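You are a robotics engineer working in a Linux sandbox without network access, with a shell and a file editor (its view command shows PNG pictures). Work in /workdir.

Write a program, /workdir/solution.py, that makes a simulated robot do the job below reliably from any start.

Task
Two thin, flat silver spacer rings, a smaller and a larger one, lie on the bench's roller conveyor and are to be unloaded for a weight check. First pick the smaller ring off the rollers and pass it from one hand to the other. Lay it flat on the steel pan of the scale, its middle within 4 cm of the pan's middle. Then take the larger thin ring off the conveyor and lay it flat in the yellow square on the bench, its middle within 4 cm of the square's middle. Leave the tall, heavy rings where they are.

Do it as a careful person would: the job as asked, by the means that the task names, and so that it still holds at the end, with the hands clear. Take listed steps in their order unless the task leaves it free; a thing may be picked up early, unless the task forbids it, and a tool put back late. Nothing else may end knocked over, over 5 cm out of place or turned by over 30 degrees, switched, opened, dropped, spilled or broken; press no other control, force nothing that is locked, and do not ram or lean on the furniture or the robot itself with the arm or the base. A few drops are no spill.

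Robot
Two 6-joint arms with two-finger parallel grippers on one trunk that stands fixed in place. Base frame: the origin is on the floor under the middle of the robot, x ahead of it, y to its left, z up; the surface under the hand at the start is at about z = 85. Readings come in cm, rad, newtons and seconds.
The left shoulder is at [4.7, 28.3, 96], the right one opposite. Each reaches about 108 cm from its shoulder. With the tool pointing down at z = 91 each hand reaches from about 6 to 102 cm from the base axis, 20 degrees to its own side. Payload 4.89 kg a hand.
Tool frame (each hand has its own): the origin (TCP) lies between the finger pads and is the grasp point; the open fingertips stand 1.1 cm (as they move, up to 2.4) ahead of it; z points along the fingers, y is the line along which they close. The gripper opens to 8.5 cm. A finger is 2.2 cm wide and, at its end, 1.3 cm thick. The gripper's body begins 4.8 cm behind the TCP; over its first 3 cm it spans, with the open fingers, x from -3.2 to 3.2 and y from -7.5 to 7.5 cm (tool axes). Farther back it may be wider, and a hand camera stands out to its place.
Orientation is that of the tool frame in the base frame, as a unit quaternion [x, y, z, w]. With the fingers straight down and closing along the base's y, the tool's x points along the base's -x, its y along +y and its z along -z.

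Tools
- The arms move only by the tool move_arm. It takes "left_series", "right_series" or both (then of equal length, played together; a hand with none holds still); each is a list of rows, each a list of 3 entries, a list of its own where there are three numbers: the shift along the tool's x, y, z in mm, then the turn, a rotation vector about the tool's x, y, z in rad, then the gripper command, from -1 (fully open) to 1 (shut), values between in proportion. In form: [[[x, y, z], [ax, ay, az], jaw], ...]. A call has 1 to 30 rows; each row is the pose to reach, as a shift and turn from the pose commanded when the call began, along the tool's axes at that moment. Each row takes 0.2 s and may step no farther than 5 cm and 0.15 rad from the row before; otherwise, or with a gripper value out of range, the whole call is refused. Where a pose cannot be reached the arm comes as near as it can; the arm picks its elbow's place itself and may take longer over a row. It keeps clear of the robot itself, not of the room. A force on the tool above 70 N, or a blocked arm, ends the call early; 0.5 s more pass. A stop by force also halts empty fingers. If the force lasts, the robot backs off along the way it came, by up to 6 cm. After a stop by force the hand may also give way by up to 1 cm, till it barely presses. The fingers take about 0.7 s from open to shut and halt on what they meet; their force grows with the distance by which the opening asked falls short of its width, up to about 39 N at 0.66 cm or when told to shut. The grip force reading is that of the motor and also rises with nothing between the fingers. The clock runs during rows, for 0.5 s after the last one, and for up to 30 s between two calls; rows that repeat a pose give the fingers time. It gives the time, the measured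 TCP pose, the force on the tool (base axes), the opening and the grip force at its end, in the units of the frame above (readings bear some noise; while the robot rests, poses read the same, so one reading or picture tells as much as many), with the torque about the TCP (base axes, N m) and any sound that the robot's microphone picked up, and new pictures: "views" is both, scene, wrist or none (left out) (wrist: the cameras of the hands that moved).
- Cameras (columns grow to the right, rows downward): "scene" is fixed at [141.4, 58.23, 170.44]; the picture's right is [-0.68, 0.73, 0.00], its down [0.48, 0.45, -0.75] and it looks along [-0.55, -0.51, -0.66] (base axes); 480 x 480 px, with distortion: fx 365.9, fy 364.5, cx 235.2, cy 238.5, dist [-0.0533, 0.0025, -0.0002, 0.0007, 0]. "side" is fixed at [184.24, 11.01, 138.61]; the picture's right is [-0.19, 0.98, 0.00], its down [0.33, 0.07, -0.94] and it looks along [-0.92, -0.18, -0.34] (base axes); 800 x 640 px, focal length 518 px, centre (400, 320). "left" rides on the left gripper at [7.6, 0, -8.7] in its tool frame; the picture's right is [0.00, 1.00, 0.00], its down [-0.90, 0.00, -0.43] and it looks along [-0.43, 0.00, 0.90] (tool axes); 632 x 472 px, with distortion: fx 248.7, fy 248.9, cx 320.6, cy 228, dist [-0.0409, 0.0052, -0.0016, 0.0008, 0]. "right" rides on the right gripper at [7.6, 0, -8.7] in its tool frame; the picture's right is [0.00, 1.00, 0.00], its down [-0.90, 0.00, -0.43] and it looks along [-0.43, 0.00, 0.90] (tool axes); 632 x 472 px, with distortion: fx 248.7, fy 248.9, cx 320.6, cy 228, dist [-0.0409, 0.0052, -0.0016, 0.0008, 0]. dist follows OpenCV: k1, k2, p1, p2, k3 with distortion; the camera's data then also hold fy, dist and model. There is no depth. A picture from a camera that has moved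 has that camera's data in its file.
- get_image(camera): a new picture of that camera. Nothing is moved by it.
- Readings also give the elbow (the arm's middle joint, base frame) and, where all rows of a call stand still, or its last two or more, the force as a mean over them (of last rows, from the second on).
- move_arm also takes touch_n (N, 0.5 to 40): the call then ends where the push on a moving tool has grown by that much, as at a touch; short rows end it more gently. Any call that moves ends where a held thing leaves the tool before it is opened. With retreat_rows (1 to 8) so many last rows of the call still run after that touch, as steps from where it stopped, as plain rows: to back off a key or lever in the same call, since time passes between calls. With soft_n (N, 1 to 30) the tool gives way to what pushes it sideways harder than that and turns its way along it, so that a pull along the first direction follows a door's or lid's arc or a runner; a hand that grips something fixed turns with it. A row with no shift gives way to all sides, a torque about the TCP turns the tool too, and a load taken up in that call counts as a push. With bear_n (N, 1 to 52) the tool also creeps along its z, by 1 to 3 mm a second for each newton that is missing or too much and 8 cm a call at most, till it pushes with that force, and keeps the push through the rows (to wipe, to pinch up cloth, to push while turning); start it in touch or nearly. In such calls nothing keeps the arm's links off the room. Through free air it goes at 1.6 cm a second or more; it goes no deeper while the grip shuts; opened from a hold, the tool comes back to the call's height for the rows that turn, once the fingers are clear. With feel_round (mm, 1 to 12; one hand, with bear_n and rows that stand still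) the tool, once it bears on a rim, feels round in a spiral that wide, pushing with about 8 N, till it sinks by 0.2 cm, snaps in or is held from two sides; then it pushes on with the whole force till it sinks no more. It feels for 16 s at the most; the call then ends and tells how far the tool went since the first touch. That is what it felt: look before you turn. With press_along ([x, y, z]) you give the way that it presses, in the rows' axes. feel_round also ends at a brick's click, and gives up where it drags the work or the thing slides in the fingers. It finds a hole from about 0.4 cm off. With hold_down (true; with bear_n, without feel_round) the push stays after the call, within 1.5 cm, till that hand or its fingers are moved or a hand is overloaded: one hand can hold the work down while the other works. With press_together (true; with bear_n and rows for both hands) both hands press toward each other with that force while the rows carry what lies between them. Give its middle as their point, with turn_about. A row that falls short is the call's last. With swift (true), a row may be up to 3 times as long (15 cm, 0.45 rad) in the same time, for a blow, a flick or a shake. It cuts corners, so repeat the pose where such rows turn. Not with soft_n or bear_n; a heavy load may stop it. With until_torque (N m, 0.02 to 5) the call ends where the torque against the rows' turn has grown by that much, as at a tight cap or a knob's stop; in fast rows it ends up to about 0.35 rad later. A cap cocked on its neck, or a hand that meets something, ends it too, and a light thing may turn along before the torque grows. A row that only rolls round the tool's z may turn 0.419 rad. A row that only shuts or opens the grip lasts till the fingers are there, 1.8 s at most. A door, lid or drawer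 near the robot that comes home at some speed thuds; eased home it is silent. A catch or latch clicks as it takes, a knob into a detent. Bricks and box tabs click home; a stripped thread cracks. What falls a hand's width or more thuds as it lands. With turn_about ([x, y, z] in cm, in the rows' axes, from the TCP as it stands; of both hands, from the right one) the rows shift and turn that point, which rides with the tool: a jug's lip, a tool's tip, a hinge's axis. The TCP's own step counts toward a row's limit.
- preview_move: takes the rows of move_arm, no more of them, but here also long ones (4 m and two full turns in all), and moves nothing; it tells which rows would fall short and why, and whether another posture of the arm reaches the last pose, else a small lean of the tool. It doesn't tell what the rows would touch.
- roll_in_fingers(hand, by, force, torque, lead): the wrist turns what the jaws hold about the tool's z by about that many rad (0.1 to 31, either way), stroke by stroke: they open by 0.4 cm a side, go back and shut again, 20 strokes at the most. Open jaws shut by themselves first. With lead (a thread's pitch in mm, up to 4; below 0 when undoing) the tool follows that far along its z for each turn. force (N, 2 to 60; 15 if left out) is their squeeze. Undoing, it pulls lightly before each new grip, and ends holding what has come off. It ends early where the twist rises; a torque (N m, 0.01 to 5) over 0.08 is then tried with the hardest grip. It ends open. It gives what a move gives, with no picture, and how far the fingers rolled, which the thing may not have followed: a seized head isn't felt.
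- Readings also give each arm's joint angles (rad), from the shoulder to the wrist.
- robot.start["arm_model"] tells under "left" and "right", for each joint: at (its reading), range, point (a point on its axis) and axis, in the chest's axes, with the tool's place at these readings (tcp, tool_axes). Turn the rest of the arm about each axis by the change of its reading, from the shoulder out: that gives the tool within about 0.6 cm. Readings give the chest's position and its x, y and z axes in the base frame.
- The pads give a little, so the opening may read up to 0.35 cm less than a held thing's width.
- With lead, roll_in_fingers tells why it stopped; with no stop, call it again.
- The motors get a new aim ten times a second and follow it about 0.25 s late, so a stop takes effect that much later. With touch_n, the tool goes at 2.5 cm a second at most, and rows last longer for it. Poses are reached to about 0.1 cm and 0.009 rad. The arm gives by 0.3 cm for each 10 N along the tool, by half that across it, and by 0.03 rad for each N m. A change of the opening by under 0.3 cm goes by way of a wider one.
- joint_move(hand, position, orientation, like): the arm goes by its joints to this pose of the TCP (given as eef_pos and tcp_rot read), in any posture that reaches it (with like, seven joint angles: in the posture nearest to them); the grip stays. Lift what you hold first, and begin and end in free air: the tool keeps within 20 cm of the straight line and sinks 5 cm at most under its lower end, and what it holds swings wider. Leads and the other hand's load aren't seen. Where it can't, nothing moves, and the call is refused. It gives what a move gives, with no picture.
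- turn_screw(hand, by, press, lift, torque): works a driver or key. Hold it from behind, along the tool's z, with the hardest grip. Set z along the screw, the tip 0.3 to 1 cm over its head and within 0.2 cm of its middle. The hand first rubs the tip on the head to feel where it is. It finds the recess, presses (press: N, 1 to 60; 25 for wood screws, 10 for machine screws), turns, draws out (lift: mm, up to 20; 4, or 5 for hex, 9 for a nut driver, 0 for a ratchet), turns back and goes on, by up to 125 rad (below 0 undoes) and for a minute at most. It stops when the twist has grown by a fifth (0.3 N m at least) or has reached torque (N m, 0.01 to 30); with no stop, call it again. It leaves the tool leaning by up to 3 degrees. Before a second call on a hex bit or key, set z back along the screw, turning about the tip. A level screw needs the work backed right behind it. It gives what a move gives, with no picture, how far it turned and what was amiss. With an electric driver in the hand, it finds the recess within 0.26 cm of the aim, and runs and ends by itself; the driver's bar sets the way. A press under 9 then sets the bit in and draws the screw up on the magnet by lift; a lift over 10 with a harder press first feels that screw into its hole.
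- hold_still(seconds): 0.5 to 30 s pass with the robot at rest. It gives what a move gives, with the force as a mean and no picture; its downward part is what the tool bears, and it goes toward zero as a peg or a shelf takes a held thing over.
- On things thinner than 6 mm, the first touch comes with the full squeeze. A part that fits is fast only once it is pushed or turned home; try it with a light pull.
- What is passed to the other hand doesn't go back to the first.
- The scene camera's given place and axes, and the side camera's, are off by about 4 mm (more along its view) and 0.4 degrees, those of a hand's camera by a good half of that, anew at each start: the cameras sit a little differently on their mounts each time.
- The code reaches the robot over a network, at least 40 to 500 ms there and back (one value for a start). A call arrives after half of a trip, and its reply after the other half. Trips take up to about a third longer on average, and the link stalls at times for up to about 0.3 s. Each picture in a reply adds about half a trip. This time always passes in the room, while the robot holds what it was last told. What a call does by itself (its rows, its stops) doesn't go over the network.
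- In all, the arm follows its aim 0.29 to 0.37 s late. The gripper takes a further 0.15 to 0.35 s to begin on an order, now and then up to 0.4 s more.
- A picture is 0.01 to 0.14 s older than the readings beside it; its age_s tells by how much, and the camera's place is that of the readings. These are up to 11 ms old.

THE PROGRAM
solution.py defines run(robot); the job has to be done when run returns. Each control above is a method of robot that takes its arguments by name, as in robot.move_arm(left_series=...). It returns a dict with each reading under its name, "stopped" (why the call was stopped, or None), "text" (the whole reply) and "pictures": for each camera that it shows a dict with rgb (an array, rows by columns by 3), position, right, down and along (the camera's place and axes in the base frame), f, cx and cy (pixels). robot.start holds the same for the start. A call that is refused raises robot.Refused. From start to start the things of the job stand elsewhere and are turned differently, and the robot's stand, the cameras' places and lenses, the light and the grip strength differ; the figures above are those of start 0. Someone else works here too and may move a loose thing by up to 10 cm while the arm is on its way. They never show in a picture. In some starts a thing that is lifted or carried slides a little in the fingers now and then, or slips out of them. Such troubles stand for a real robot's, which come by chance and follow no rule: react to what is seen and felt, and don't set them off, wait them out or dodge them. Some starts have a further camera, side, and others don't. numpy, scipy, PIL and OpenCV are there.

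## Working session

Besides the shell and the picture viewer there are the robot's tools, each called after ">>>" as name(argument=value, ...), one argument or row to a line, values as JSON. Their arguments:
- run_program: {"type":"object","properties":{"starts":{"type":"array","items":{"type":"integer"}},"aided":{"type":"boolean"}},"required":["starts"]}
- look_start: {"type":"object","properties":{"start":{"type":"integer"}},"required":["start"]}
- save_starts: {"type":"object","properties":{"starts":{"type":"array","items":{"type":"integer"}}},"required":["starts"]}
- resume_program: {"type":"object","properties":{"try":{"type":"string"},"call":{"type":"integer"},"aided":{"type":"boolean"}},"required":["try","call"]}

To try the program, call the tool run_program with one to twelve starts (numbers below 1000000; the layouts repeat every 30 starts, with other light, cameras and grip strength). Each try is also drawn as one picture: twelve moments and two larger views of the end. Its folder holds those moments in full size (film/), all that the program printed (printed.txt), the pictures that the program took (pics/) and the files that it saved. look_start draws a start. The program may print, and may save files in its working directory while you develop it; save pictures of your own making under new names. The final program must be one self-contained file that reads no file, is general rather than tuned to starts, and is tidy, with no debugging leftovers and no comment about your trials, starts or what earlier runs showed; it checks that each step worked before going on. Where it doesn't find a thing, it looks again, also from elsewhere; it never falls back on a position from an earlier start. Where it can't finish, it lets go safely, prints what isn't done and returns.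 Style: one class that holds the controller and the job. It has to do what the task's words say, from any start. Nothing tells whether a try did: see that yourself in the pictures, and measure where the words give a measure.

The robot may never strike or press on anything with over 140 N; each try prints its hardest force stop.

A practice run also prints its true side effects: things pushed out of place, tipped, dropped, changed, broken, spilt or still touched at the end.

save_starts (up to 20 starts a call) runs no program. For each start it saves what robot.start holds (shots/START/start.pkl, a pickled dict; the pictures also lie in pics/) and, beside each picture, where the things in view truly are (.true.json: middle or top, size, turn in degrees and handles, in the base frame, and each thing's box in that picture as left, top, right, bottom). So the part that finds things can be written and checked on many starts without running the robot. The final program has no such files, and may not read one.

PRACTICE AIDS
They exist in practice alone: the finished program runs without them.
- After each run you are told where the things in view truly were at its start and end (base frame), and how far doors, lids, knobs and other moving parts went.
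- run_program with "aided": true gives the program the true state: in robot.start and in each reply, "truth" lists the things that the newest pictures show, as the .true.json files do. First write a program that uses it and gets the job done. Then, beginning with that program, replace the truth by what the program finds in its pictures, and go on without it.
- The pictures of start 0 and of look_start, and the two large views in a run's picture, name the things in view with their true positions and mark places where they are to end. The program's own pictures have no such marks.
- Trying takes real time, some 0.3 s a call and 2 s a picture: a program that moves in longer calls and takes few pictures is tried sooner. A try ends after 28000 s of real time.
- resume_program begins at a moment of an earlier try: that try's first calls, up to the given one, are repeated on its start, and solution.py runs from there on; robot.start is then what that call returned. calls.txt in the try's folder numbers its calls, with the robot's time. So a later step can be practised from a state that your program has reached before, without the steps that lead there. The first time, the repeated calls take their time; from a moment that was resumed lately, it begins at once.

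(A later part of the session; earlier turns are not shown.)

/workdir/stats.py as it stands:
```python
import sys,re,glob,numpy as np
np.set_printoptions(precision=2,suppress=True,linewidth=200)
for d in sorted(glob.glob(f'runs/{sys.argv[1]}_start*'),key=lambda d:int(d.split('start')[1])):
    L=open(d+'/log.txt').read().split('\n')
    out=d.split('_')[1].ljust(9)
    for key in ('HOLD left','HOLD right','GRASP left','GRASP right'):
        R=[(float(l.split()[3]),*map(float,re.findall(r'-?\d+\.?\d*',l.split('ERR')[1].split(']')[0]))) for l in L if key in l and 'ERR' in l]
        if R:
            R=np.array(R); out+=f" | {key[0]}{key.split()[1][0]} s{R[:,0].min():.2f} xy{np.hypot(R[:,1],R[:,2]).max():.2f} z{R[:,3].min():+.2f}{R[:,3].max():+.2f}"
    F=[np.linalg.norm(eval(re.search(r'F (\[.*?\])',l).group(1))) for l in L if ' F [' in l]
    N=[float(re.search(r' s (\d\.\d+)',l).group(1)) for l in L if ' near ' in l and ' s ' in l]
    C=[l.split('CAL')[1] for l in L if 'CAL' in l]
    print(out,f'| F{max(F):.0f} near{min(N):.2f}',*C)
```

>>> run_program(
  starts=[18,10,11,12,14,15,16,17],
  aided=true,
)

```text
start 18: the program ran to its end; ended at 160 s after 83 calls; force stops 0; side effects: none; picture: runs/017_start18/film.png
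truly, at the start (base frame, cm): small spacer ring middle [88.4, 33.1, 91.4], turned 105.0 degrees; scale pan top [79.5, -43.5, 91.0], turned -90.0 degrees; large spacer ring middle [76.7, 57.6, 91.4], turned -106.0 degrees; yellow square top [74.0, -4.0, 85.0], turned -90.0 degrees; track start button middle [61.0, 18.7, 91.7], slid to -0.0 (shut 0.0, open 0.4); track stop button middle [66.5, 18.7, 91.7], slid to -0.0 (shut 0.0, open 0.4); tare button middle [60.7, -51.0, 89.2], slid to -0.0 (shut 0.0, open 0.2); bench scale middle [77.2, -43.5, 88.0], turned -90.0 degrees; track direction switch middle [73.5, 18.7, 92.3], turned to 0.0 degrees (shut 0.0, open 70.0)
truly, at the end (base frame, cm): small spacer ring middle [79.4, -43.2, 91.4], turned 59.0 degrees; scale pan top [79.5, -43.5, 91.0], turned -90.0 degrees; large spacer ring middle [74.5, -4.1, 85.4], turned -159.0 degrees; yellow square top [74.0, -4.0, 85.0], turned -90.0 degrees; tare button middle [60.7, -51.0, 89.2], slid to -0.0 (shut 0.0, open 0.2); track start button middle [61.0, 18.7, 91.7], slid to -0.0 (shut 0.0, open 0.4); track stop button middle [66.5, 18.7, 91.7], slid to -0.0 (shut 0.0, open 0.4); thirty-first bench conveyor roller middle [79.0, 43.2, 89.4], turned to -0.0 degrees (shut 0.0, open 360.0); thirty-second bench conveyor roller middle [79.0, 38.6, 89.4], turned to -0.0 degrees (shut 0.0, open 360.0); thirtieth bench conveyor roller middle [79.0, 47.8, 89.4], turned to -0.0 degrees (shut 0.0, open 360.0); bench scale middle [77.2, -43.5, 88.0], turned -90.0 degrees; thirty-third bench conveyor roller middle [79.0, 34.1, 89.4], turned to -0.0 degrees (shut 0.0, open 360.0); twenty-ninth bench conveyor roller middle [79.0, 52.4, 89.4], turned to 0.0 degrees (shut 0.0, open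 360.0); track direction switch middle [73.5, 18.7, 92.3], turned to 0.0 degrees (shut 0.0, open 70.0); thirty-fourth bench conveyor roller middle [79.0, 29.5, 89.4], turned to 0.0 degrees (shut 0.0, open 360.0); twenty-eighth bench conveyor roller middle [79.0, 56.9, 89.4], turned to 0.0 degrees (shut 0.0, open 360.0)
truly, parts that move: track start button slides from 0 (shut) to 4 (open) mm: -0 at the start, -0 to -0 on the way, -0 at the end; track stop button slides from 0 (shut) to 4 (open) mm: -0 at the start, -0 to -0 on the way, -0 at the end; tare button slides from 0 (shut) to 2 (open) mm: -0 at the start, -0 to -0 on the way, -0 at the end; track direction switch turns from 0 (shut) to 70 (open) degrees: 0 at the start, 0 to 0 on the way, 0 at the end; track power switch turns from 0 (shut) to 70 (open) degrees: 70 at the start, 70 to 70 on the way, 70 at the end; track emergency switch slides from 0 (shut) to 8 (open) mm: 0 at the start, 0 to 0 on the way, 0 at the end; thirtieth bench conveyor roller turns from 0 (shut) to 360 (open) degrees: -0 at the start, -0 to -0 on the way, -0 at the end; thirty-first bench conveyor roller turns from 0 (shut) to 360 (open) degrees: -0 at the start, -0 to -0 on the way, -0 at the end
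Both rings are in place.

start 10: the program ran to its end; ended at 220 s after 108 calls; force stops 0; side effects: none; picture: runs/017_start10/film.png
truly, at the start (base frame, cm): small spacer ring middle [74.7, 36.4, 91.4], turned -92.0 degrees; scale pan top [84.5, -53.5, 91.0], turned -90.0 degrees; large spacer ring middle [93.1, 42.3, 91.4], turned 86.0 degrees; yellow square top [79.0, -14.0, 85.0], turned -90.0 degrees; thirty-first bench conveyor roller middle [84.0, 33.2, 89.4], turned to -0.0 degrees (shut 0.0, open 360.0); thirtieth bench conveyor roller middle [84.0, 37.8, 89.4], turned to -0.0 degrees (shut 0.0, open 360.0); thirty-second bench conveyor roller middle [84.0, 28.7, 89.4], turned to -0.0 degrees (shut 0.0, open 360.0); twenty-ninth bench conveyor roller middle [84.0, 42.4, 89.4], turned to -0.0 degrees (shut 0.0, open 360.0); track start button middle [66.0, 8.7, 91.7], slid to -0.0 (shut 0.0, open 0.4); thirty-third bench conveyor roller middle [84.0, 24.1, 89.4], turned to -0.0 degrees (shut 0.0, open 360.0); twenty-eighth bench conveyor roller middle [84.0, 47.0, 89.4], turned to -0.0 degrees (shut 0.0, open 360.0); track stop button middle [71.5, 8.7, 91.7], slid to -0.0 (shut 0.0, open 0.4); thirty-fourth bench conveyor roller middle [84.0, 19.5, 89.4], turned to 0.0 degrees (shut 0.0, open 360.0); twenty-seventh bench conveyor roller middle [84.0, 51.5, 89.4], turned to 0.0 degrees (shut 0.0, open 360.0); track direction switch middle [78.5, 8.7, 92.3], turned to 0.0 degrees (shut 0.0, open 70.0); twenty-sixth bench conveyor roller middle [84.0, 56.1, 89.4], turned to 0.0 degrees (shut 0.0, open 360.0)
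truly, at the end (base frame, cm): small spacer ring middle [84.4, -53.3, 91.4], turned -141.0 degrees; scale pan top [84.5, -53.5, 91.0], turned -90.0 degrees; large spacer ring middle [80.2, -13.5, 85.4], turned 123.0 degrees; yellow square top [79.0, -14.0, 85.0], turned -90.0 degrees; tare button middle [65.7, -61.0, 89.2], slid to -0.0 (shut 0.0, open 0.2); twenty-ninth bench conveyor roller middle [84.0, 42.4, 89.4], turned to -0.0 degrees (shut 0.0, open 360.0); thirtieth bench conveyor roller middle [84.0, 37.8, 89.4], turned to -0.0 degrees (shut 0.0, open 360.0); twenty-eighth bench conveyor roller middle [84.0, 47.0, 89.4], turned to -1.0 degrees (shut 0.0, open 360.0); thirty-first bench conveyor roller middle [84.0, 33.2, 89.4], turned to -0.0 degrees (shut 0.0, open 360.0); twenty-seventh bench conveyor roller middle [84.0, 51.5, 89.4], turned to 0.0 degrees (shut 0.0, open 360.0); bench scale middle [82.3, -53.5, 88.0], turned -90.0 degrees; track start button middle [66.0, 8.7, 91.7], slid to -0.0 (shut 0.0, open 0.4); thirty-second bench conveyor roller middle [84.0, 28.7, 89.4], turned to -0.0 degrees (shut 0.0, open 360.0); twenty-sixth bench conveyor roller middle [84.0, 56.1, 89.4], turned to 0.0 degrees (shut 0.0, open 360.0); thirty-third bench conveyor roller middle [84.0, 24.1, 89.4], turned to -0.0 degrees (shut 0.0, open 360.0); twenty-fifth bench conveyor roller middle [84.0, 60.7, 89.4], turned to 0.0 degrees (shut 0.0, open 360.0)
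truly, parts that move: thirty-first bench conveyor roller turns from 0 (shut) to 360 (open) degrees: -0 at the start, -0 to -0 on the way, -0 at the end; thirtieth bench conveyor roller turns from 0 (shut) to 360 (open) degrees: -0 at the start, -0 to -0 on the way, -0 at the end; thirty-second bench conveyor roller turns from 0 (shut) to 360 (open) degrees: -0 at the start, -0 to -0 on the way, -0 at the end; twenty-ninth bench conveyor roller turns from 0 (shut) to 360 (open) degrees: -0 at the start, -0 to -0 on the way, -0 at the end; track start button slides from 0 (shut) to 4 (open) mm: -0 at the start, -0 to -0 on the way, -0 at the end; thirty-third bench conveyor roller turns from 0 (shut) to 360 (open) degrees: -0 at the start, -0 to -0 on the way, -0 at the end; twenty-eighth bench conveyor roller turns from 0 (shut) to 360 (open) degrees: -0 at the start, -1 to -0 on the way, -1 at the end; track stop button slides from 0 (shut) to 4 (open) mm: -0 at the start, -0 to -0 on the way, -0 at the end
The large ring has slipped out of the left hand.
The large ring has slipped out of the left hand.
Both rings are in place.

start 11: the program ran to its end; ended at 163 s after 85 calls; force stops 0; side effects: none; picture: runs/017_start11/film.png
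truly, at the start (base frame, cm): small spacer ring middle [89.6, 33.6, 91.4], turned 116.0 degrees; scale pan top [84.5, -43.5, 91.0], turned -90.0 degrees; large spacer ring middle [83.1, 56.8, 91.4], turned 144.0 degrees; yellow square top [79.0, -4.0, 85.0], turned -90.0 degrees; track start button middle [66.0, 18.7, 91.7], slid to -0.0 (shut 0.0, open 0.4); track stop button middle [71.5, 18.7, 91.7], slid to -0.0 (shut 0.0, open 0.4); track direction switch middle [78.5, 18.7, 92.3], turned to 0.0 degrees (shut 0.0, open 70.0); thirty-third bench conveyor roller middle [84.0, 34.1, 89.4], turned to -0.0 degrees (shut 0.0, open 360.0); thirty-fourth bench conveyor roller middle [84.0, 29.5, 89.4], turned to 0.0 degrees (shut 0.0, open 360.0); thirty-second bench conveyor roller middle [84.0, 38.7, 89.4], turned to -0.0 degrees (shut 0.0, open 360.0); thirty-first bench conveyor roller middle [84.0, 43.2, 89.4], turned to -0.0 degrees (shut 0.0, open 360.0); thirtieth bench conveyor roller middle [84.0, 47.8, 89.4], turned to -0.0 degrees (shut 0.0, open 360.0); track power switch middle [87.5, 18.7, 92.3], turned to 70.0 degrees (shut 0.0, open 70.0); twenty-ninth bench conveyor roller middle [84.0, 52.4, 89.4], turned to -0.0 degrees (shut 0.0, open 360.0); twenty-eighth bench conveyor roller middle [84.0, 57.0, 89.4], turned to 0.0 degrees (shut 0.0, open 360.0)
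truly, at the end (base frame, cm): small spacer ring middle [84.4, -43.7, 91.4], turned 69.0 degrees; scale pan top [84.5, -43.5, 91.0], turned -90.0 degrees; large spacer ring middle [79.6, -4.2, 85.4], turned 101.0 degrees; yellow square top [79.0, -4.0, 85.0], turned -90.0 degrees; tare button middle [65.7, -51.0, 89.2], slid to -0.0 (shut 0.0, open 0.2); track start button middle [66.0, 18.7, 91.7], slid to -0.0 (shut 0.0, open 0.4); track stop button middle [71.5, 18.7, 91.7], slid to -0.0 (shut 0.0, open 0.4); thirty-first bench conveyor roller middle [84.0, 43.2, 89.4], turned to -0.0 degrees (shut 0.0, open 360.0); thirty-second bench conveyor roller middle [84.0, 38.7, 89.4], turned to -0.0 degrees (shut 0.0, open 360.0); bench scale middle [82.3, -43.5, 88.0], turned -90.0 degrees; thirtieth bench conveyor roller middle [84.0, 47.8, 89.4], turned to -0.0 degrees (shut 0.0, open 360.0); thirty-third bench conveyor roller middle [84.0, 34.1, 89.4], turned to 0.0 degrees (shut 0.0, open 360.0); track direction switch middle [78.5, 18.7, 92.3], turned to 0.0 degrees (shut 0.0, open 70.0); twenty-ninth bench conveyor roller middle [84.0, 52.4, 89.4], turned to -0.0 degrees (shut 0.0, open 360.0); thirty-fourth bench conveyor roller middle [84.0, 29.5, 89.4], turned to 0.0 degrees (shut 0.0, open 360.0); tool drawer middle [52.2, -32.0, 72.0], slid to 0.0 (shut 0.0, open 38.0)
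truly, parts that move: track start button slides from 0 (shut) to 4 (open) mm: -0 at the start, -0 to -0 on the way, -0 at the end; track stop button slides from 0 (shut) to 4 (open) mm: -0 at the start, -0 to -0 on the way, -0 at the end; track direction switch turns from 0 (shut) to 70 (open) degrees: 0 at the start, 0 to 0 on the way, 0 at the end; thirty-third bench conveyor roller turns from 0 (shut) to 360 (open) degrees: -0 at the start, -0 to -0 on the way, 0 at the end; thirty-fourth bench conveyor roller turns from 0 (shut) to 360 (open) degrees: 0 at the start, 0 to 0 on the way, 0 at the end; thirty-second bench conveyor roller turns from 0 (shut) to 360 (open) degrees: -0 at the start, -0 to -0 on the way, -0 at the end; thirty-first bench conveyor roller turns from 0 (shut) to 360 (open) degrees: -0 at the start, -0 to -0 on the way, -0 at the end; thirtieth bench conveyor roller turns from 0 (shut) to 360 (open) degrees: -0 at the start, -0 to -0 on the way, -0 at the end
Both rings are in place.

start 12: the program ran to its end; ended at 185 s after 103 calls; force stops 0; side effects: none; picture: runs/017_start12/film.png
truly, at the start (base frame, cm): small spacer ring middle [78.0, 25.8, 91.4], turned 169.0 degrees; scale pan top [79.5, -53.5, 91.0], turned -90.0 degrees; large spacer ring middle [81.9, 48.0, 91.4], turned -141.0 degrees; yellow square top [74.0, -14.0, 85.0], turned -90.0 degrees; track start button middle [61.0, 8.7, 91.7], slid to -0.0 (shut 0.0, open 0.4); track stop button middle [66.5, 8.7, 91.7], slid to -0.0 (shut 0.0, open 0.4); track direction switch middle [73.5, 8.7, 92.3], turned to 0.0 degrees (shut 0.0, open 70.0); thirty-third bench conveyor roller middle [79.0, 24.1, 89.4], turned to -1.3 degrees (shut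 0.0, open 360.0); thirty-fourth bench conveyor roller middle [79.0, 19.5, 89.4], turned to -0.0 degrees (shut 0.0, open 360.0); thirty-second bench conveyor roller middle [79.0, 28.6, 89.4], turned to -0.0 degrees (shut 0.0, open 360.0); thirty-first bench conveyor roller middle [79.0, 33.2, 89.4], turned to -0.0 degrees (shut 0.0, open 360.0); thirtieth bench conveyor roller middle [79.0, 37.8, 89.4], turned to -0.0 degrees (shut 0.0, open 360.0); track power switch middle [82.5, 8.7, 92.3], turned to 70.0 degrees (shut 0.0, open 70.0); twenty-ninth bench conveyor roller middle [79.0, 42.4, 89.4], turned to -0.0 degrees (shut 0.0, open 360.0); twenty-eighth bench conveyor roller middle [79.0, 46.9, 89.4], turned to 0.0 degrees (shut 0.0, open 360.0); tare button middle [60.7, -61.0, 89.2], slid to -0.0 (shut 0.0, open 0.2)
truly, at the end (base frame, cm): small spacer ring middle [79.8, -53.5, 91.4], turned 129.0 degrees; scale pan top [79.5, -53.5, 91.0], turned -90.0 degrees; large spacer ring middle [74.3, -14.0, 85.4], turned -152.0 degrees; yellow square top [74.0, -14.0, 85.0], turned -90.0 degrees; tare button middle [60.7, -61.0, 89.2], slid to -0.0 (shut 0.0, open 0.2); twenty-ninth bench conveyor roller middle [79.0, 42.4, 89.4], turned to -0.0 degrees (shut 0.0, open 360.0); thirtieth bench conveyor roller middle [79.0, 37.8, 89.4], turned to -0.0 degrees (shut 0.0, open 360.0); twenty-eighth bench conveyor roller middle [79.0, 46.9, 89.4], turned to -0.0 degrees (shut 0.0, open 360.0); thirty-first bench conveyor roller middle [79.0, 33.2, 89.4], turned to -0.0 degrees (shut 0.0, open 360.0); twenty-seventh bench conveyor roller middle [79.0, 51.5, 89.4], turned to -0.0 degrees (shut 0.0, open 360.0); bench scale middle [77.2, -53.5, 88.0], turned -90.0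 degrees; thirty-second bench conveyor roller middle [79.0, 28.6, 89.4], turned to -0.0 degrees (shut 0.0, open 360.0); twenty-sixth bench conveyor roller middle [79.0, 56.1, 89.4], turned to 0.0 degrees (shut 0.0, open 360.0); thirty-third bench conveyor roller middle [79.0, 24.1, 89.4], turned to -1.3 degrees (shut 0.0, open 360.0); twenty-fifth bench conveyor roller middle [79.0, 60.7, 89.4], turned to 0.0 degrees (shut 0.0, open 360.0); track start button middle [61.0, 8.7, 91.7], slid to -0.0 (shut 0.0, open 0.4)
truly, parts that move: track start button slides from 0 (shut) to 4 (open) mm: -0 at the start, -0 to -0 on the way, -0 at the end; track stop button slides from 0 (shut) to 4 (open) mm: -0 at the start, -0 to -0 on the way, -0 at the end; track direction switch turns from 0 (shut) to 70 (open) degrees: 0 at the start, 0 to 0 on the way, 0 at the end; thirty-third bench conveyor roller turns from 0 (shut) to 360 (open) degrees: -1.3 at the start, -1.3 to -1.3 on the way, -1.3 at the end; thirty-fourth bench conveyor roller turns from 0 (shut) to 360 (open) degrees: -0 at the start, -0 to -0 on the way, -0 at the end; thirty-second bench conveyor roller turns from 0 (shut) to 360 (open) degrees: -0 at the start, -0 to -0 on the way, -0 at the end; thirty-first bench conveyor roller turns from 0 (shut) to 360 (open) degrees: -0 at the start, -0 to -0 on the way, -0 at the end; thirtieth bench conveyor roller turns from 0 (shut) to 360 (open) degrees: -0 at the start, -0 to -0 on the way, -0 at the end
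The large ring has slipped out of the left hand.
The large ring is no longer where it was seen.
Both rings are in place.

start 14: the program ran to its end; ended at 178 s after 85 calls; force stops 0; side effects: none; picture: runs/017_start14/film.png
truly, at the start (base frame, cm): small spacer ring middle [89.2, 24.5, 91.4], turned -19.0 degrees; scale pan top [84.5, -53.5, 91.0], turned -90.0 degrees; large spacer ring middle [82.3, 42.1, 91.4], turned -7.0 degrees; yellow square top [79.0, -14.0, 85.0], turned -90.0 degrees; track start button middle [66.0, 8.7, 91.7], slid to -0.0 (shut 0.0, open 0.4); track stop button middle [71.5, 8.7, 91.7], slid to -0.0 (shut 0.0, open 0.4); track direction switch middle [78.5, 8.7, 92.3], turned to 0.0 degrees (shut 0.0, open 70.0); thirty-fourth bench conveyor roller middle [84.0, 19.5, 89.4], turned to 0.0 degrees (shut 0.0, open 360.0); thirty-third bench conveyor roller middle [84.0, 24.1, 89.4], turned to -0.0 degrees (shut 0.0, open 360.0); thirty-second bench conveyor roller middle [84.0, 28.6, 89.4], turned to -0.0 degrees (shut 0.0, open 360.0); thirty-first bench conveyor roller middle [84.0, 33.2, 89.4], turned to -0.0 degrees (shut 0.0, open 360.0); track power switch middle [87.5, 8.7, 92.3], turned to 70.0 degrees (shut 0.0, open 70.0); thirtieth bench conveyor roller middle [84.0, 37.8, 89.4], turned to 0.0 degrees (shut 0.0, open 360.0)
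truly, at the end (base frame, cm): small spacer ring middle [84.1, -53.6, 91.4], turned -60.0 degrees; scale pan top [84.5, -53.5, 91.0], turned -90.0 degrees; large spacer ring middle [79.5, -14.0, 85.4], turned 23.0 degrees; yellow square top [79.0, -14.0, 85.0], turned -90.0 degrees; tare button middle [65.7, -61.0, 89.2], slid to -0.0 (shut 0.0, open 0.2); twenty-ninth bench conveyor roller middle [84.0, 42.4, 89.4], turned to -0.5 degrees (shut 0.0, open 360.0); thirtieth bench conveyor roller middle [84.0, 37.8, 89.4], turned to 0.0 degrees (shut 0.0, open 360.0); twenty-eighth bench conveyor roller middle [84.0, 46.9, 89.4], turned to 0.7 degrees (shut 0.0, open 360.0); thirty-first bench conveyor roller middle [84.0, 33.2, 89.4], turned to -0.0 degrees (shut 0.0, open 360.0); twenty-seventh bench conveyor roller middle [84.0, 51.5, 89.4], turned to 0.0 degrees (shut 0.0, open 360.0); bench scale middle [82.2, -53.5, 88.0], turned -90.0 degrees; thirty-second bench conveyor roller middle [84.0, 28.6, 89.4], turned to -1.0 degrees (shut 0.0, open 360.0); track start button middle [66.0, 8.7, 91.7], slid to -0.0 (shut 0.0, open 0.4); twenty-sixth bench conveyor roller middle [84.0, 56.1, 89.4], turned to 0.0 degrees (shut 0.0, open 360.0); thirty-third bench conveyor roller middle [84.0, 24.1, 89.4], turned to -0.0 degrees (shut 0.0, open 360.0); twenty-fifth bench conveyor roller middle [84.0, 60.7, 89.4], turned to 0.0 degrees (shut 0.0, open 360.0)
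truly, parts that move: track start button slides from 0 (shut) to 4 (open) mm: -0 at the start, -0 to -0 on the way, -0 at the end; track stop button slides from 0 (shut) to 4 (open) mm: -0 at the start, -0 to -0 on the way, -0 at the end; track direction switch turns from 0 (shut) to 70 (open) degrees: 0 at the start, 0 to 0 on the way, 0 at the end; thirty-fourth bench conveyor roller turns from 0 (shut) to 360 (open) degrees: 0 at the start, 0 to 0 on the way, -0 at the end; thirty-third bench conveyor roller turns from 0 (shut) to 360 (open) degrees: -0 at the start, -0 to -0 on the way, -0 at the end; thirty-second bench conveyor roller turns from 0 (shut) to 360 (open) degrees: -0 at the start, -1 to -0 on the way, -1 at the end; thirty-first bench conveyor roller turns from 0 (shut) to 360 (open) degrees: -0 at the start, -0 to -0 on the way, -0 at the end; track power switch turns from 0 (shut) to 70 (open) degrees: 70 at the start, 70 to 70 on the way, 70 at the end
Both rings are in place.

start 15: the program ran to its end; ended at 298 s after 170 calls; force stops 0; side effects: none; picture: runs/017_start15/film.png
truly, at the start (base frame, cm): small spacer ring middle [89.0, 33.6, 91.4], turned -70.0 degrees; scale pan top [84.5, -43.5, 91.0], turned -90.0 degrees; large spacer ring middle [79.6, 57.5, 91.4], turned -78.0 degrees; yellow square top [79.0, -4.0, 85.0], turned -90.0 degrees; track start button middle [66.0, 18.7, 91.7], slid to -0.0 (shut 0.0, open 0.4); track stop button middle [71.5, 18.7, 91.7], slid to -0.0 (shut 0.0, open 0.4); track direction switch middle [78.5, 18.7, 92.3], turned to 0.0 degrees (shut 0.0, open 70.0); thirty-third bench conveyor roller middle [84.0, 34.1, 89.4], turned to -0.0 degrees (shut 0.0, open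 360.0); tare button middle [65.7, -51.0, 89.2], slid to -0.0 (shut 0.0, open 0.2); thirty-fourth bench conveyor roller middle [84.0, 29.5, 89.4], turned to 0.0 degrees (shut 0.0, open 360.0); thirty-second bench conveyor roller middle [84.0, 38.7, 89.4], turned to -0.0 degrees (shut 0.0, open 360.0); thirty-first bench conveyor roller middle [84.0, 43.2, 89.4], turned to -0.0 degrees (shut 0.0, open 360.0)
truly, at the end (base frame, cm): small spacer ring middle [84.6, -43.4, 91.4], turned -78.0 degrees; scale pan top [84.5, -43.5, 91.0], turned -90.0 degrees; large spacer ring middle [79.1, -3.8, 85.4], turned -120.0 degrees; yellow square top [79.0, -4.0, 85.0], turned -90.0 degrees; tare button middle [65.7, -51.0, 89.2], slid to -0.0 (shut 0.0, open 0.2); track start button middle [66.0, 18.7, 91.7], slid to -0.0 (shut 0.0, open 0.4); track stop button middle [71.5, 18.7, 91.7], slid to -0.0 (shut 0.0, open 0.4); thirty-first bench conveyor roller middle [84.0, 43.2, 89.4], turned to -0.0 degrees (shut 0.0, open 360.0); thirty-second bench conveyor roller middle [84.0, 38.7, 89.4], turned to -0.0 degrees (shut 0.0, open 360.0); thirtieth bench conveyor roller middle [84.0, 47.8, 89.4], turned to -0.0 degrees (shut 0.0, open 360.0); bench scale middle [82.3, -43.5, 88.0], turned -90.0 degrees; thirty-third bench conveyor roller middle [84.0, 34.1, 89.4], turned to -0.0 degrees (shut 0.0, open 360.0); twenty-ninth bench conveyor roller middle [84.0, 52.4, 89.4], turned to -0.3 degrees (shut 0.0, open 360.0); track direction switch middle [78.5, 18.7, 92.3], turned to 0.0 degrees (shut 0.0, open 70.0); thirty-fourth bench conveyor roller middle [84.0, 29.5, 89.4], turned to -0.0 degrees (shut 0.0, open 360.0); twenty-eighth bench conveyor roller middle [84.0, 57.0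, 89.4], turned to 0.2 degrees (shut 0.0, open 360.0)
truly, parts that move: track start button slides from 0 (shut) to 4 (open) mm: -0 at the start, -0 to -0 on the way, -0 at the end; track stop button slides from 0 (shut) to 4 (open) mm: -0 at the start, -0 to -0 on the way, -0 at the end; track direction switch turns from 0 (shut) to 70 (open) degrees: 0 at the start, 0 to 0 on the way, 0 at the end; thirty-third bench conveyor roller turns from 0 (shut) to 360 (open) degrees: -0 at the start, -0 to -0 on the way, -0 at the end; tare button slides from 0 (shut) to 2 (open) mm: -0 at the start, -0 to -0 on the way, -0 at the end; thirty-fourth bench conveyor roller turns from 0 (shut) to 360 (open) degrees: 0 at the start, 0 to 0 on the way, -0 at the end; thirty-second bench conveyor roller turns from 0 (shut) to 360 (open) degrees: -0 at the start, -0 to -0 on the way, -0 at the end; thirty-first bench conveyor roller turns from 0 (shut) to 360 (open) degrees: -0 at the start, -0 to -0 on the way, -0 at the end
The small ring has slipped out of the left hand.
The small ring has slipped out of the left hand.
The large ring has slipped out of the left hand.
The large ring is no longer where it was seen.
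The large ring has slipped out of the left hand.
The large ring has slipped out of the left hand.
The large ring has slipped out of the left hand.
Both rings are in place.

start 16: the program ran to its end; ended at 207 s after 110 calls; force stops 0; side effects: none; picture: runs/017_start16/film.png
truly, at the start (base frame, cm): small spacer ring middle [80.8, 30.5, 91.4], turned 129.0 degrees; scale pan top [79.5, -48.5, 91.0], turned -90.0 degrees; large spacer ring middle [79.2, 53.0, 91.4], turned -35.0 degrees; yellow square top [74.0, -9.0, 85.0], turned -90.0 degrees; track start button middle [61.0, 13.7, 91.7], slid to -0.0 (shut 0.0, open 0.4); track stop button middle [66.5, 13.7, 91.7], slid to -0.0 (shut 0.0, open 0.4); track direction switch middle [73.5, 13.7, 92.3], turned to 0.0 degrees (shut 0.0, open 70.0); thirty-second bench conveyor roller middle [79.0, 33.6, 89.4], turned to -0.0 degrees (shut 0.0, open 360.0); thirty-third bench conveyor roller middle [79.0, 29.1, 89.4], turned to 0.1 degrees (shut 0.0, open 360.0); thirty-first bench conveyor roller middle [79.0, 38.2, 89.4], turned to -0.0 degrees (shut 0.0, open 360.0); thirty-fourth bench conveyor roller middle [79.0, 24.5, 89.4], turned to 0.0 degrees (shut 0.0, open 360.0); thirtieth bench conveyor roller middle [79.0, 42.8, 89.4], turned to -0.0 degrees (shut 0.0, open 360.0); twenty-ninth bench conveyor roller middle [79.0, 47.4, 89.4], turned to -0.0 degrees (shut 0.0, open 360.0); twenty-eighth bench conveyor roller middle [79.0, 51.9, 89.4], turned to 0.0 degrees (shut 0.0, open 360.0); track power switch middle [82.5, 13.7, 92.3], turned to 70.0 degrees (shut 0.0, open 70.0); twenty-seventh bench conveyor roller middle [79.0, 56.5, 89.4], turned to 0.0 degrees (shut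 0.0, open 360.0)
truly, at the end (base frame, cm): small spacer ring middle [79.8, -48.4, 91.4], turned 91.0 degrees; scale pan top [79.5, -48.5, 91.0], turned -90.0 degrees; large spacer ring middle [74.3, -8.9, 85.4], turned -95.0 degrees; yellow square top [74.0, -9.0, 85.0], turned -90.0 degrees; tare button middle [60.7, -56.0, 89.2], slid to -0.0 (shut 0.0, open 0.2); thirtieth bench conveyor roller middle [79.0, 42.8, 89.4], turned to -0.0 degrees (shut 0.0, open 360.0); thirty-first bench conveyor roller middle [79.0, 38.2, 89.4], turned to -0.0 degrees (shut 0.0, open 360.0); twenty-ninth bench conveyor roller middle [79.0, 47.4, 89.4], turned to -0.0 degrees (shut 0.0, open 360.0); track start button middle [61.0, 13.7, 91.7], slid to -0.0 (shut 0.0, open 0.4); thirty-second bench conveyor roller middle [79.0, 33.6, 89.4], turned to -0.0 degrees (shut 0.0, open 360.0); bench scale middle [77.2, -48.5, 88.0], turned -90.0 degrees; twenty-eighth bench conveyor roller middle [79.0, 51.9, 89.4], turned to -0.0 degrees (shut 0.0, open 360.0); thirty-third bench conveyor roller middle [79.0, 29.1, 89.4], turned to 0.1 degrees (shut 0.0, open 360.0); track stop button middle [66.5, 13.7, 91.7], slid to -0.0 (shut 0.0, open 0.4); twenty-seventh bench conveyor roller middle [79.0, 56.5, 89.4], turned to -0.0 degrees (shut 0.0, open 360.0); thirty-fourth bench conveyor roller middle [79.0, 24.5, 89.4], turned to 0.0 degrees (shut 0.0, open 360.0)
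truly, parts that move: track start button slides from 0 (shut) to 4 (open) mm: -0 at the start, -0 to -0 on the way, -0 at the end; track stop button slides from 0 (shut) to 4 (open) mm: -0 at the start, -0 to -0 on the way, -0 at the end; track direction switch turns from 0 (shut) to 70 (open) degrees: 0 at the start, 0 to 0 on the way, 0 at the end; thirty-second bench conveyor roller turns from 0 (shut) to 360 (open) degrees: -0 at the start, -0 to -0 on the way, -0 at the end; thirty-third bench conveyor roller turns from 0 (shut) to 360 (open) degrees: 0.1 at the start, 0.1 to 0.1 on the way, 0.1 at the end; thirty-first bench conveyor roller turns from 0 (shut) to 360 (open) degrees: -0 at the start, -0 to -0 on the way, -0 at the end; thirty-fourth bench conveyor roller turns from 0 (shut) to 360 (open) degrees: 0 at the start, 0 to 0 on the way, 0 at the end; thirtieth bench conveyor roller turns from 0 (shut) to 360 (open) degrees: -0 at the start, -0 to -0 on the way, -0 at the end
The large ring has slipped out of the left hand.
The large ring has slipped out of the left hand.
Both rings are in place.

start 17: the program ran to its end; ended at 180 s after 82 calls; force stops 0; side effects: none; picture: runs/017_start17/film.png
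truly, at the start (base frame, cm): small spacer ring middle [75.0, 58.4, 91.4], turned -126.0 degrees; scale pan top [84.5, -43.5, 91.0], turned -90.0 degrees; large spacer ring middle [93.3, 56.2, 91.4], turned -92.0 degrees; yellow square top [79.0, -4.0, 85.0], turned -90.0 degrees; track start button middle [66.0, 18.7, 91.7], slid to -0.0 (shut 0.0, open 0.4); track stop button middle [71.5, 18.7, 91.7], slid to -0.0 (shut 0.0, open 0.4)
truly, at the end (base frame, cm): small spacer ring middle [84.2, -43.5, 91.4], turned 176.0 degrees; scale pan top [84.5, -43.5, 91.0], turned -90.0 degrees; large spacer ring middle [79.4, -4.0, 85.4], turned -131.0 degrees; yellow square top [79.0, -4.0, 85.0], turned -90.0 degrees; tare button middle [65.7, -51.0, 89.2], slid to -0.0 (shut 0.0, open 0.2); track start button middle [66.0, 18.7, 91.7], slid to -0.0 (shut 0.0, open 0.4); track stop button middle [71.5, 18.7, 91.7], slid to -0.0 (shut 0.0, open 0.4); bench scale middle [82.2, -43.5, 88.0], turned -90.0 degrees; thirty-first bench conveyor roller middle [84.0, 43.2, 89.4], turned to -0.0 degrees (shut 0.0, open 360.0); thirty-second bench conveyor roller middle [84.0, 38.6, 89.4], turned to -0.0 degrees (shut 0.0, open 360.0); thirtieth bench conveyor roller middle [84.0, 47.8, 89.4], turned to -0.0 degrees (shut 0.0, open 360.0); thirty-third bench conveyor roller middle [84.0, 34.1, 89.4], turned to -0.0 degrees (shut 0.0, open 360.0); track direction switch middle [78.5, 18.7, 92.3], turned to 0.0 degrees (shut 0.0, open 70.0); twenty-ninth bench conveyor roller middle [84.0, 52.4, 89.4], turned to -0.0 degrees (shut 0.0, open 360.0); tool drawer middle [52.2, -32.0, 72.0], slid to 0.0 (shut 0.0, open 38.0); thirty-fourth bench conveyor roller middle [84.0, 29.5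, 89.4], turned to 0.0 degrees (shut 0.0, open 360.0)
truly, parts that move: track start button slides from 0 (shut) to 4 (open) mm: -0 at the start, -0 to -0 on the way, -0 at the end; track stop button slides from 0 (shut) to 4 (open) mm: -0 at the start, -0 to -0 on the way, -0 at the end; track direction switch turns from 0 (shut) to 70 (open) degrees: 0 at the start, 0 to 0 on the way, 0 at the end; track power switch turns from 0 (shut) to 70 (open) degrees: 70 at the start, 70 to 70 on the way, 70 at the end; track emergency switch slides from 0 (shut) to 8 (open) mm: 0 at the start, 0 to 0 on the way, 0 at the end; tare button slides from 0 (shut) to 2 (open) mm: -0 at the start, -0 to -0 on the way, -0 at the end; tool drawer slides from 0 (shut) to 380 (open) mm: 0 at the start, 0 to 0 on the way, 0 at the end; thirtieth bench conveyor roller turns from 0 (shut) to 360 (open) degrees: -0 at the start, -0 to -0 on the way, -0 at the end
Both rings are in place.
```

```bash
cd /workdir && python3 stats.py 017 | cut -c1-250; for d in runs/016_start{1,3,5,29} runs/017_start{10,12,15,16}; do echo $d; grep -A9 LOST $d/log.txt | grep 'LOST\|near' | sed -E 's/near [a-z]+ \[[^]]*\]//; s/ERR.*truetilt/T/' | cut -c1-120 | paste - - | cut -c1-200; done
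```

```text
start10   | Hl s0.64 xy0.35 z-0.07+0.10 | Hr s0.77 xy0.34 z-0.18-0.13 | Gl s0.76 xy0.30 z+0.00+0.00 | Gr s0.50 xy0.25 z-0.06-0.06 | F3 near0.82  left 0.76 -0.08  right 0.50 +0.00
start11   | Hl s0.67 xy0.39 z-0.01+0.12 | Hr s0.75 xy0.24 z-0.15-0.13 | Gl s0.74 xy0.28 z+0.00+0.00 | Gr s0.48 xy0.30 z-0.01-0.01 | F2 near0.81  left 0.79 +0.12  right 0.48 +0.18
start12   | Hl s0.73 xy0.20 z+0.01+0.09 | Hr s0.77 xy0.25 z-0.27+0.03 | Gl s0.80 xy0.22 z+0.00+0.00 | Gr s0.51 xy0.29 z+0.00+0.02 | F2 near0.87  left 0.83 -0.04  right 0.51 +0.22  right 0.84 +0.21
start14   | Hl s0.72 xy0.33 z-0.01+0.05 | Hr s0.78 xy0.12 z-0.17-0.15 | Gl s0.78 xy0.38 z+0.00+0.00 | Gr s0.54 xy0.33 z-0.01-0.01 | F5 near0.83  left 0.80 -0.12  right 0.54 +0.13
start15   | Hl s0.69 xy0.37 z-0.08+0.07 | Hr s0.78 xy0.30 z-0.46-0.44 | Gl s0.77 xy0.33 z+0.00+0.00 | Gr s0.48 xy0.35 z+0.07+0.07 | F4 near0.88  left 0.80 +0.33  right 0.48 +0.41
start16   | Hl s0.69 xy0.40 z-0.09+0.04 | Hr s0.74 xy0.11 z-0.15-0.12 | Gl s0.80 xy0.38 z+0.00+0.00 | Gr s0.57 xy0.40 z-0.00-0.00 | F2 near0.87  left 0.84 +0.21  right 0.57 +0.10
start17   | Hl s0.71 xy0.20 z+0.02+0.07 | Hr s0.78 xy0.13 z-0.41-0.38 | Gl s0.79 xy0.17 z+0.00+0.00 | Gr s0.49 xy0.20 z+0.02+0.02 | F4 near0.87  left 0.79 +0.19  right 0.49 +0.41
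start18   | Hl s0.67 xy0.50 z-0.05+0.14 | Hr s0.76 xy0.11 z-0.72-0.71 | Gl s0.75 xy0.47 z+0.00+0.00 | Gr s0.44 xy0.43 z+0.03+0.03 | F3 near0.86  left 0.75 -0.50  right 0.44 +0.62
runs/016_start1
[48.0] LOST left [62.96 -8.53 92.  ]	[52.3]  small [59.35 -6.31 85.4 ] tilt [0. 0.] s 1.00 T 0
[106.6] LOST right [ 73.13 -17.48  93.27]	[109.8]  small [63.82 -8.89 85.4 ] tilt [0. 0.] s 1.00 T 0
[130.0] LOST right [ 77.77 -22.17  93.88]	[132.5]  small [ 70.66 -12.62  85.4 ] tilt [0. 0.] s 1.01 T 0
runs/016_start3
[165.0] LOST left [ 72.5  -13.61  90.85]	[174.5]  large [62.06 -9.72 85.4 ] tilt [0. 0.] s 0.73 T 0
[200.1] LOST right [ 74.28 -14.64  90.85]	[204.1]  large [ 65.57 -12.58  85.4 ] tilt [0. 0.] s 0.80 T 0
[229.5] LOST right [ 74.56 -14.79  90.9 ]	[234.3]  large [ 74.3  -14.64  85.4 ] tilt [0. 0.] s 0.97 T 0
runs/016_start5
[48.2] LOST left [52.98  5.94 91.59]	[52.0]  small [52.69 18.23 85.4 ] tilt [0. 0.] s 0.87 T 0
runs/016_start29
[49.5] LOST left [68.02 -9.09 91.98]	[53.1]  small [61.24 -3.22 85.24] tilt [-5.5   4.39] s 0.79 T 0
[177.8] LOST left [58.53  0.82 91.  ]	[182.3]  large [60.21 -0.23 85.4 ] tilt [0. 0.] s 1.01 T 0
[202.8] LOST left [59.99  0.16 90.97]	[206.7]  large [60.06  0.9  85.4 ] tilt [0. 0.] s 1.01 T 0
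[229.3] LOST left [64.53 -1.45 91.2 ]	[232.7]  large [59.79  1.47 85.23] tilt [ 3.92 -3.5 ] s 0.94 T 0
runs/017_start10
[121.7] LOST left [78.12 42.26 95.23]	[125.4]  large [90.71 42.49 91.4 ] tilt [0. 0.] s 0.82 T 0
[149.3] LOST left [53.35 25.99 93.66]	[153.4]  large [53.26 38.75 85.4 ] tilt [0. 0.] s 0.91 T 0
runs/017_start12
[122.1] LOST left [ 74.55 -14.07  91.11]	[131.4]  large [ 73.91 -13.8   85.4 ] tilt [0. 0.] s 1.01 T 0
runs/017_start15
[42.8] LOST left [53.12  5.86 90.96]	[47.2]  small [53.14 14.26 85.4 ] tilt [0. 0.] s 1.04 T 0
[65.5] LOST left [62.9  -4.   91.96]	[69.8]  small [60.96 -2.69 85.4 ] tilt [0. 0.] s 1.00 T 0
[159.1] LOST left [53.35 58.01 95.16]	[162.5]  large [54.52 57.75 85.4 ] tilt [0. 0.] s 1.02 T 0
[193.0] LOST left [53.37 43.15 90.77]	[196.3]  large [53.18 56.17 85.4 ] tilt [0. 0.] s 0.89 T 0
[211.2] LOST left [53.19 56.3  88.37]	[215.3]  large [53.3  56.48 85.4 ] tilt [0. 0.] s 1.01 T 0
[237.3] LOST left [53.42  6.78 91.18]	[241.1]  large [53.43 18.48 85.4 ] tilt [0. 0.] s 0.92 T 0
runs/017_start16
[122.7] LOST left [48.35 30.46 93.26]	[125.7]  large [48.39 43.05 85.4 ] tilt [0. 0.] s 0.92 T 0
[142.9] LOST left [48.09 43.49 91.02]	[147.3]  large [47.68 44.25 85.4 ] tilt [0. 0.] s 0.98 T 0
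```

```bash
cd /workdir && awk -F'[][]' '($2>=49 && $2<=80)' runs/016_start29/log.txt | sed 's/np.float64//; s/array//g' | cut -c1-190; awk -F'[][]' '($2>=232 && $2<=252)' runs/016_start29/log.txt | grep -v pic | sed 's/np.float64//; s/array//g' | cut -c1-190
```

```text
[49.5]   move left [67.68 -4.04 94.22] err [-0.09  0.09 -0.02] 0.003 F [-0.2, 0.2, -0.7] gap 0.0 el 1.353 stopped in row 6 (left hand): the held thing left the tool; the commanded pose is no
[49.5] LOST left [68.02 -9.09 91.98]
[51.0]   move left [ 67.59  -4.08 102.95] err [-0.09 -0.04 -0.05] 0.000 F [-0.1, 0.2, 0.2] gap 0.0 el 1.225 
[53.1]   move left [ 68.59  -9.51 103.01] err [ 0.07 -0.01  0.01] 0.006 F [0.5, 0.0, 0.6] gap 8.49 el 0.859 
[53.1]   pic left ('small', ([61.4, -3.7, 85.4]), 0) ('large', ([87.1, 51.8, 91.4]), 0)
[53.1] near small [68.02 -9.09 85.  ] small [61.24 -3.22 85.24] tilt [-5.5   4.39] s 0.79 ERR [-0.16  0.48 -0.16] truetilt 0
[53.1] GRIP left (-60, -1, 15, -0.05, 3.2, inf, ([ 0.67, -0.66]))
[61.6]   move left [ 64.99   0.56 102.04] err [-0.01  0.06  0.04] 0.008 F [0.5, -0.2, 0.1] gap 3.57 el 1.546 
[63.1]   move left [65.02  0.5  91.57] err [ 0.02 -0.   -0.02] 0.003 F [-0.3, 0.0, -0.6] gap 3.57 el 1.67 
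[63.1]   pic left ('small', ([61.4, -3.7, 85.4]), 0) ('large', ([87.1, 51.8, 91.4]), 0)
[63.1] GRASP left 0.89 small [61.48 -3.49 85.4 ] tilt [0. 0.] s 0.89 ERR [0.08 0.21 0.  ] truetilt 0
[65.5]   move left [65.74 -0.22 89.19] err [-0.1   0.03  0.06] 0.006 F [-0.3, -0.4, -0.5] gap 3.57 el 1.553 
[67.2]   move left [65.93 -0.21 87.6 ] err [ 0.09  0.04 -0.03] 0.009 F [-0.8, 0.4, 0.3] gap 3.57 el 1.567 
[68.9]   grip left F [-0.1, 0.2, 0.2] gap 0.0 34.5 
[70.7]   grip left F [0.1, 0.0, 0.6] gap 3.6 0.3 
[72.4]   move left [65.9  -0.21 91.55] err [-0.03  0.   -0.06] 0.000 F [0.0, -0.5, -0.1] gap 3.6 el 1.534 
[73.9]   move left [ 65.95  -0.3  103.03] err [ 0.05 -0.09  0.03] 0.000 F [0.0, -0.2, -0.1] gap 3.6 el 1.374 
[75.6]   move left [ 61.74  -3.58 102.99] err [ 0.    0.05 -0.01] 0.009 F [1.0, -0.4, -0.4] gap 8.51 el 1.264 
[75.6]   pic left ('small', ([54.6, -4.2, 85.4]), 0) ('large', ([87.1, 51.8, 91.4]), 0)
[75.6] near small [61.24 -3.22 85.  ] small [54.52 -3.76 85.4 ] tilt [0. 0.] s 1.02 ERR [-0.08  0.44  0.  ] truetilt 0
[75.6] GRIP left (-30, -1, 15, -0.05, 8.0, inf, ([ 0.6 , -0.06]))
[232.7]   move left [ 65.03  -1.79 102.88] err [-0.02  0.05 -0.12] 0.006 F [-0.5, 0.0, -0.5] gap 8.53 el 1.203 
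[232.7] near large [64.53 -1.45 85.  ] large [59.79  1.47 85.23] tilt [ 3.92 -3.5 ] s 0.94 ERR [-0.11  0.37 -0.17] truetilt 0
[232.7] GRIP left (-20, -1, 0, -0.05, 2.3, 49.9, ([0.72, 0.01]))
[242.3]   move left [ 62.57   7.29 102.  ] err [ 0.1  -0.01  0.  ] 0.004 F [0.2, 0.2, 0.1] gap 3.63 el 1.299 
[243.8]   move left [62.45  7.33 91.44] err [-0.02  0.03 -0.02] 0.002 F [0.2, 0.3, 0.2] gap 3.63 el 1.468 
[243.8] GRASP left 0.91 large [59.62  1.38 85.4 ] tilt [0. 0.] s 0.91 ERR [-0.28  0.28  0.  ] truetilt 0
[246.1]   move left [61.83  7.52 88.92] err [-0.05 -0.06 -0.01] 0.010 F [0.9, 0.1, 0.2] gap 3.63 el 1.606 
[247.8]   move left [61.95  7.57 87.49] err [ 0.07 -0.01  0.06] 0.006 F [-1.0, -0.8, 0.7] gap 3.63 el 1.613 
[249.7]   grip left F [0.6, -0.7, -0.2] gap 1.2 42.9 
[251.3]   move left [61.9   7.56 90.47] err [-0.05 -0.01 -0.02] 0.002 F [-0.8, 0.2, -0.6] gap 1.2 el 1.583 
[251.3] HOLD left 0.76 [ 0.06 -6.2   2.16] [-0.   -0.01 -1.  ] large [59.71  1.75 88.33] tilt [ 0.14 -0.44] s 0.00 ERR [-0.19  0.35 -0.07] truetilt 0
```

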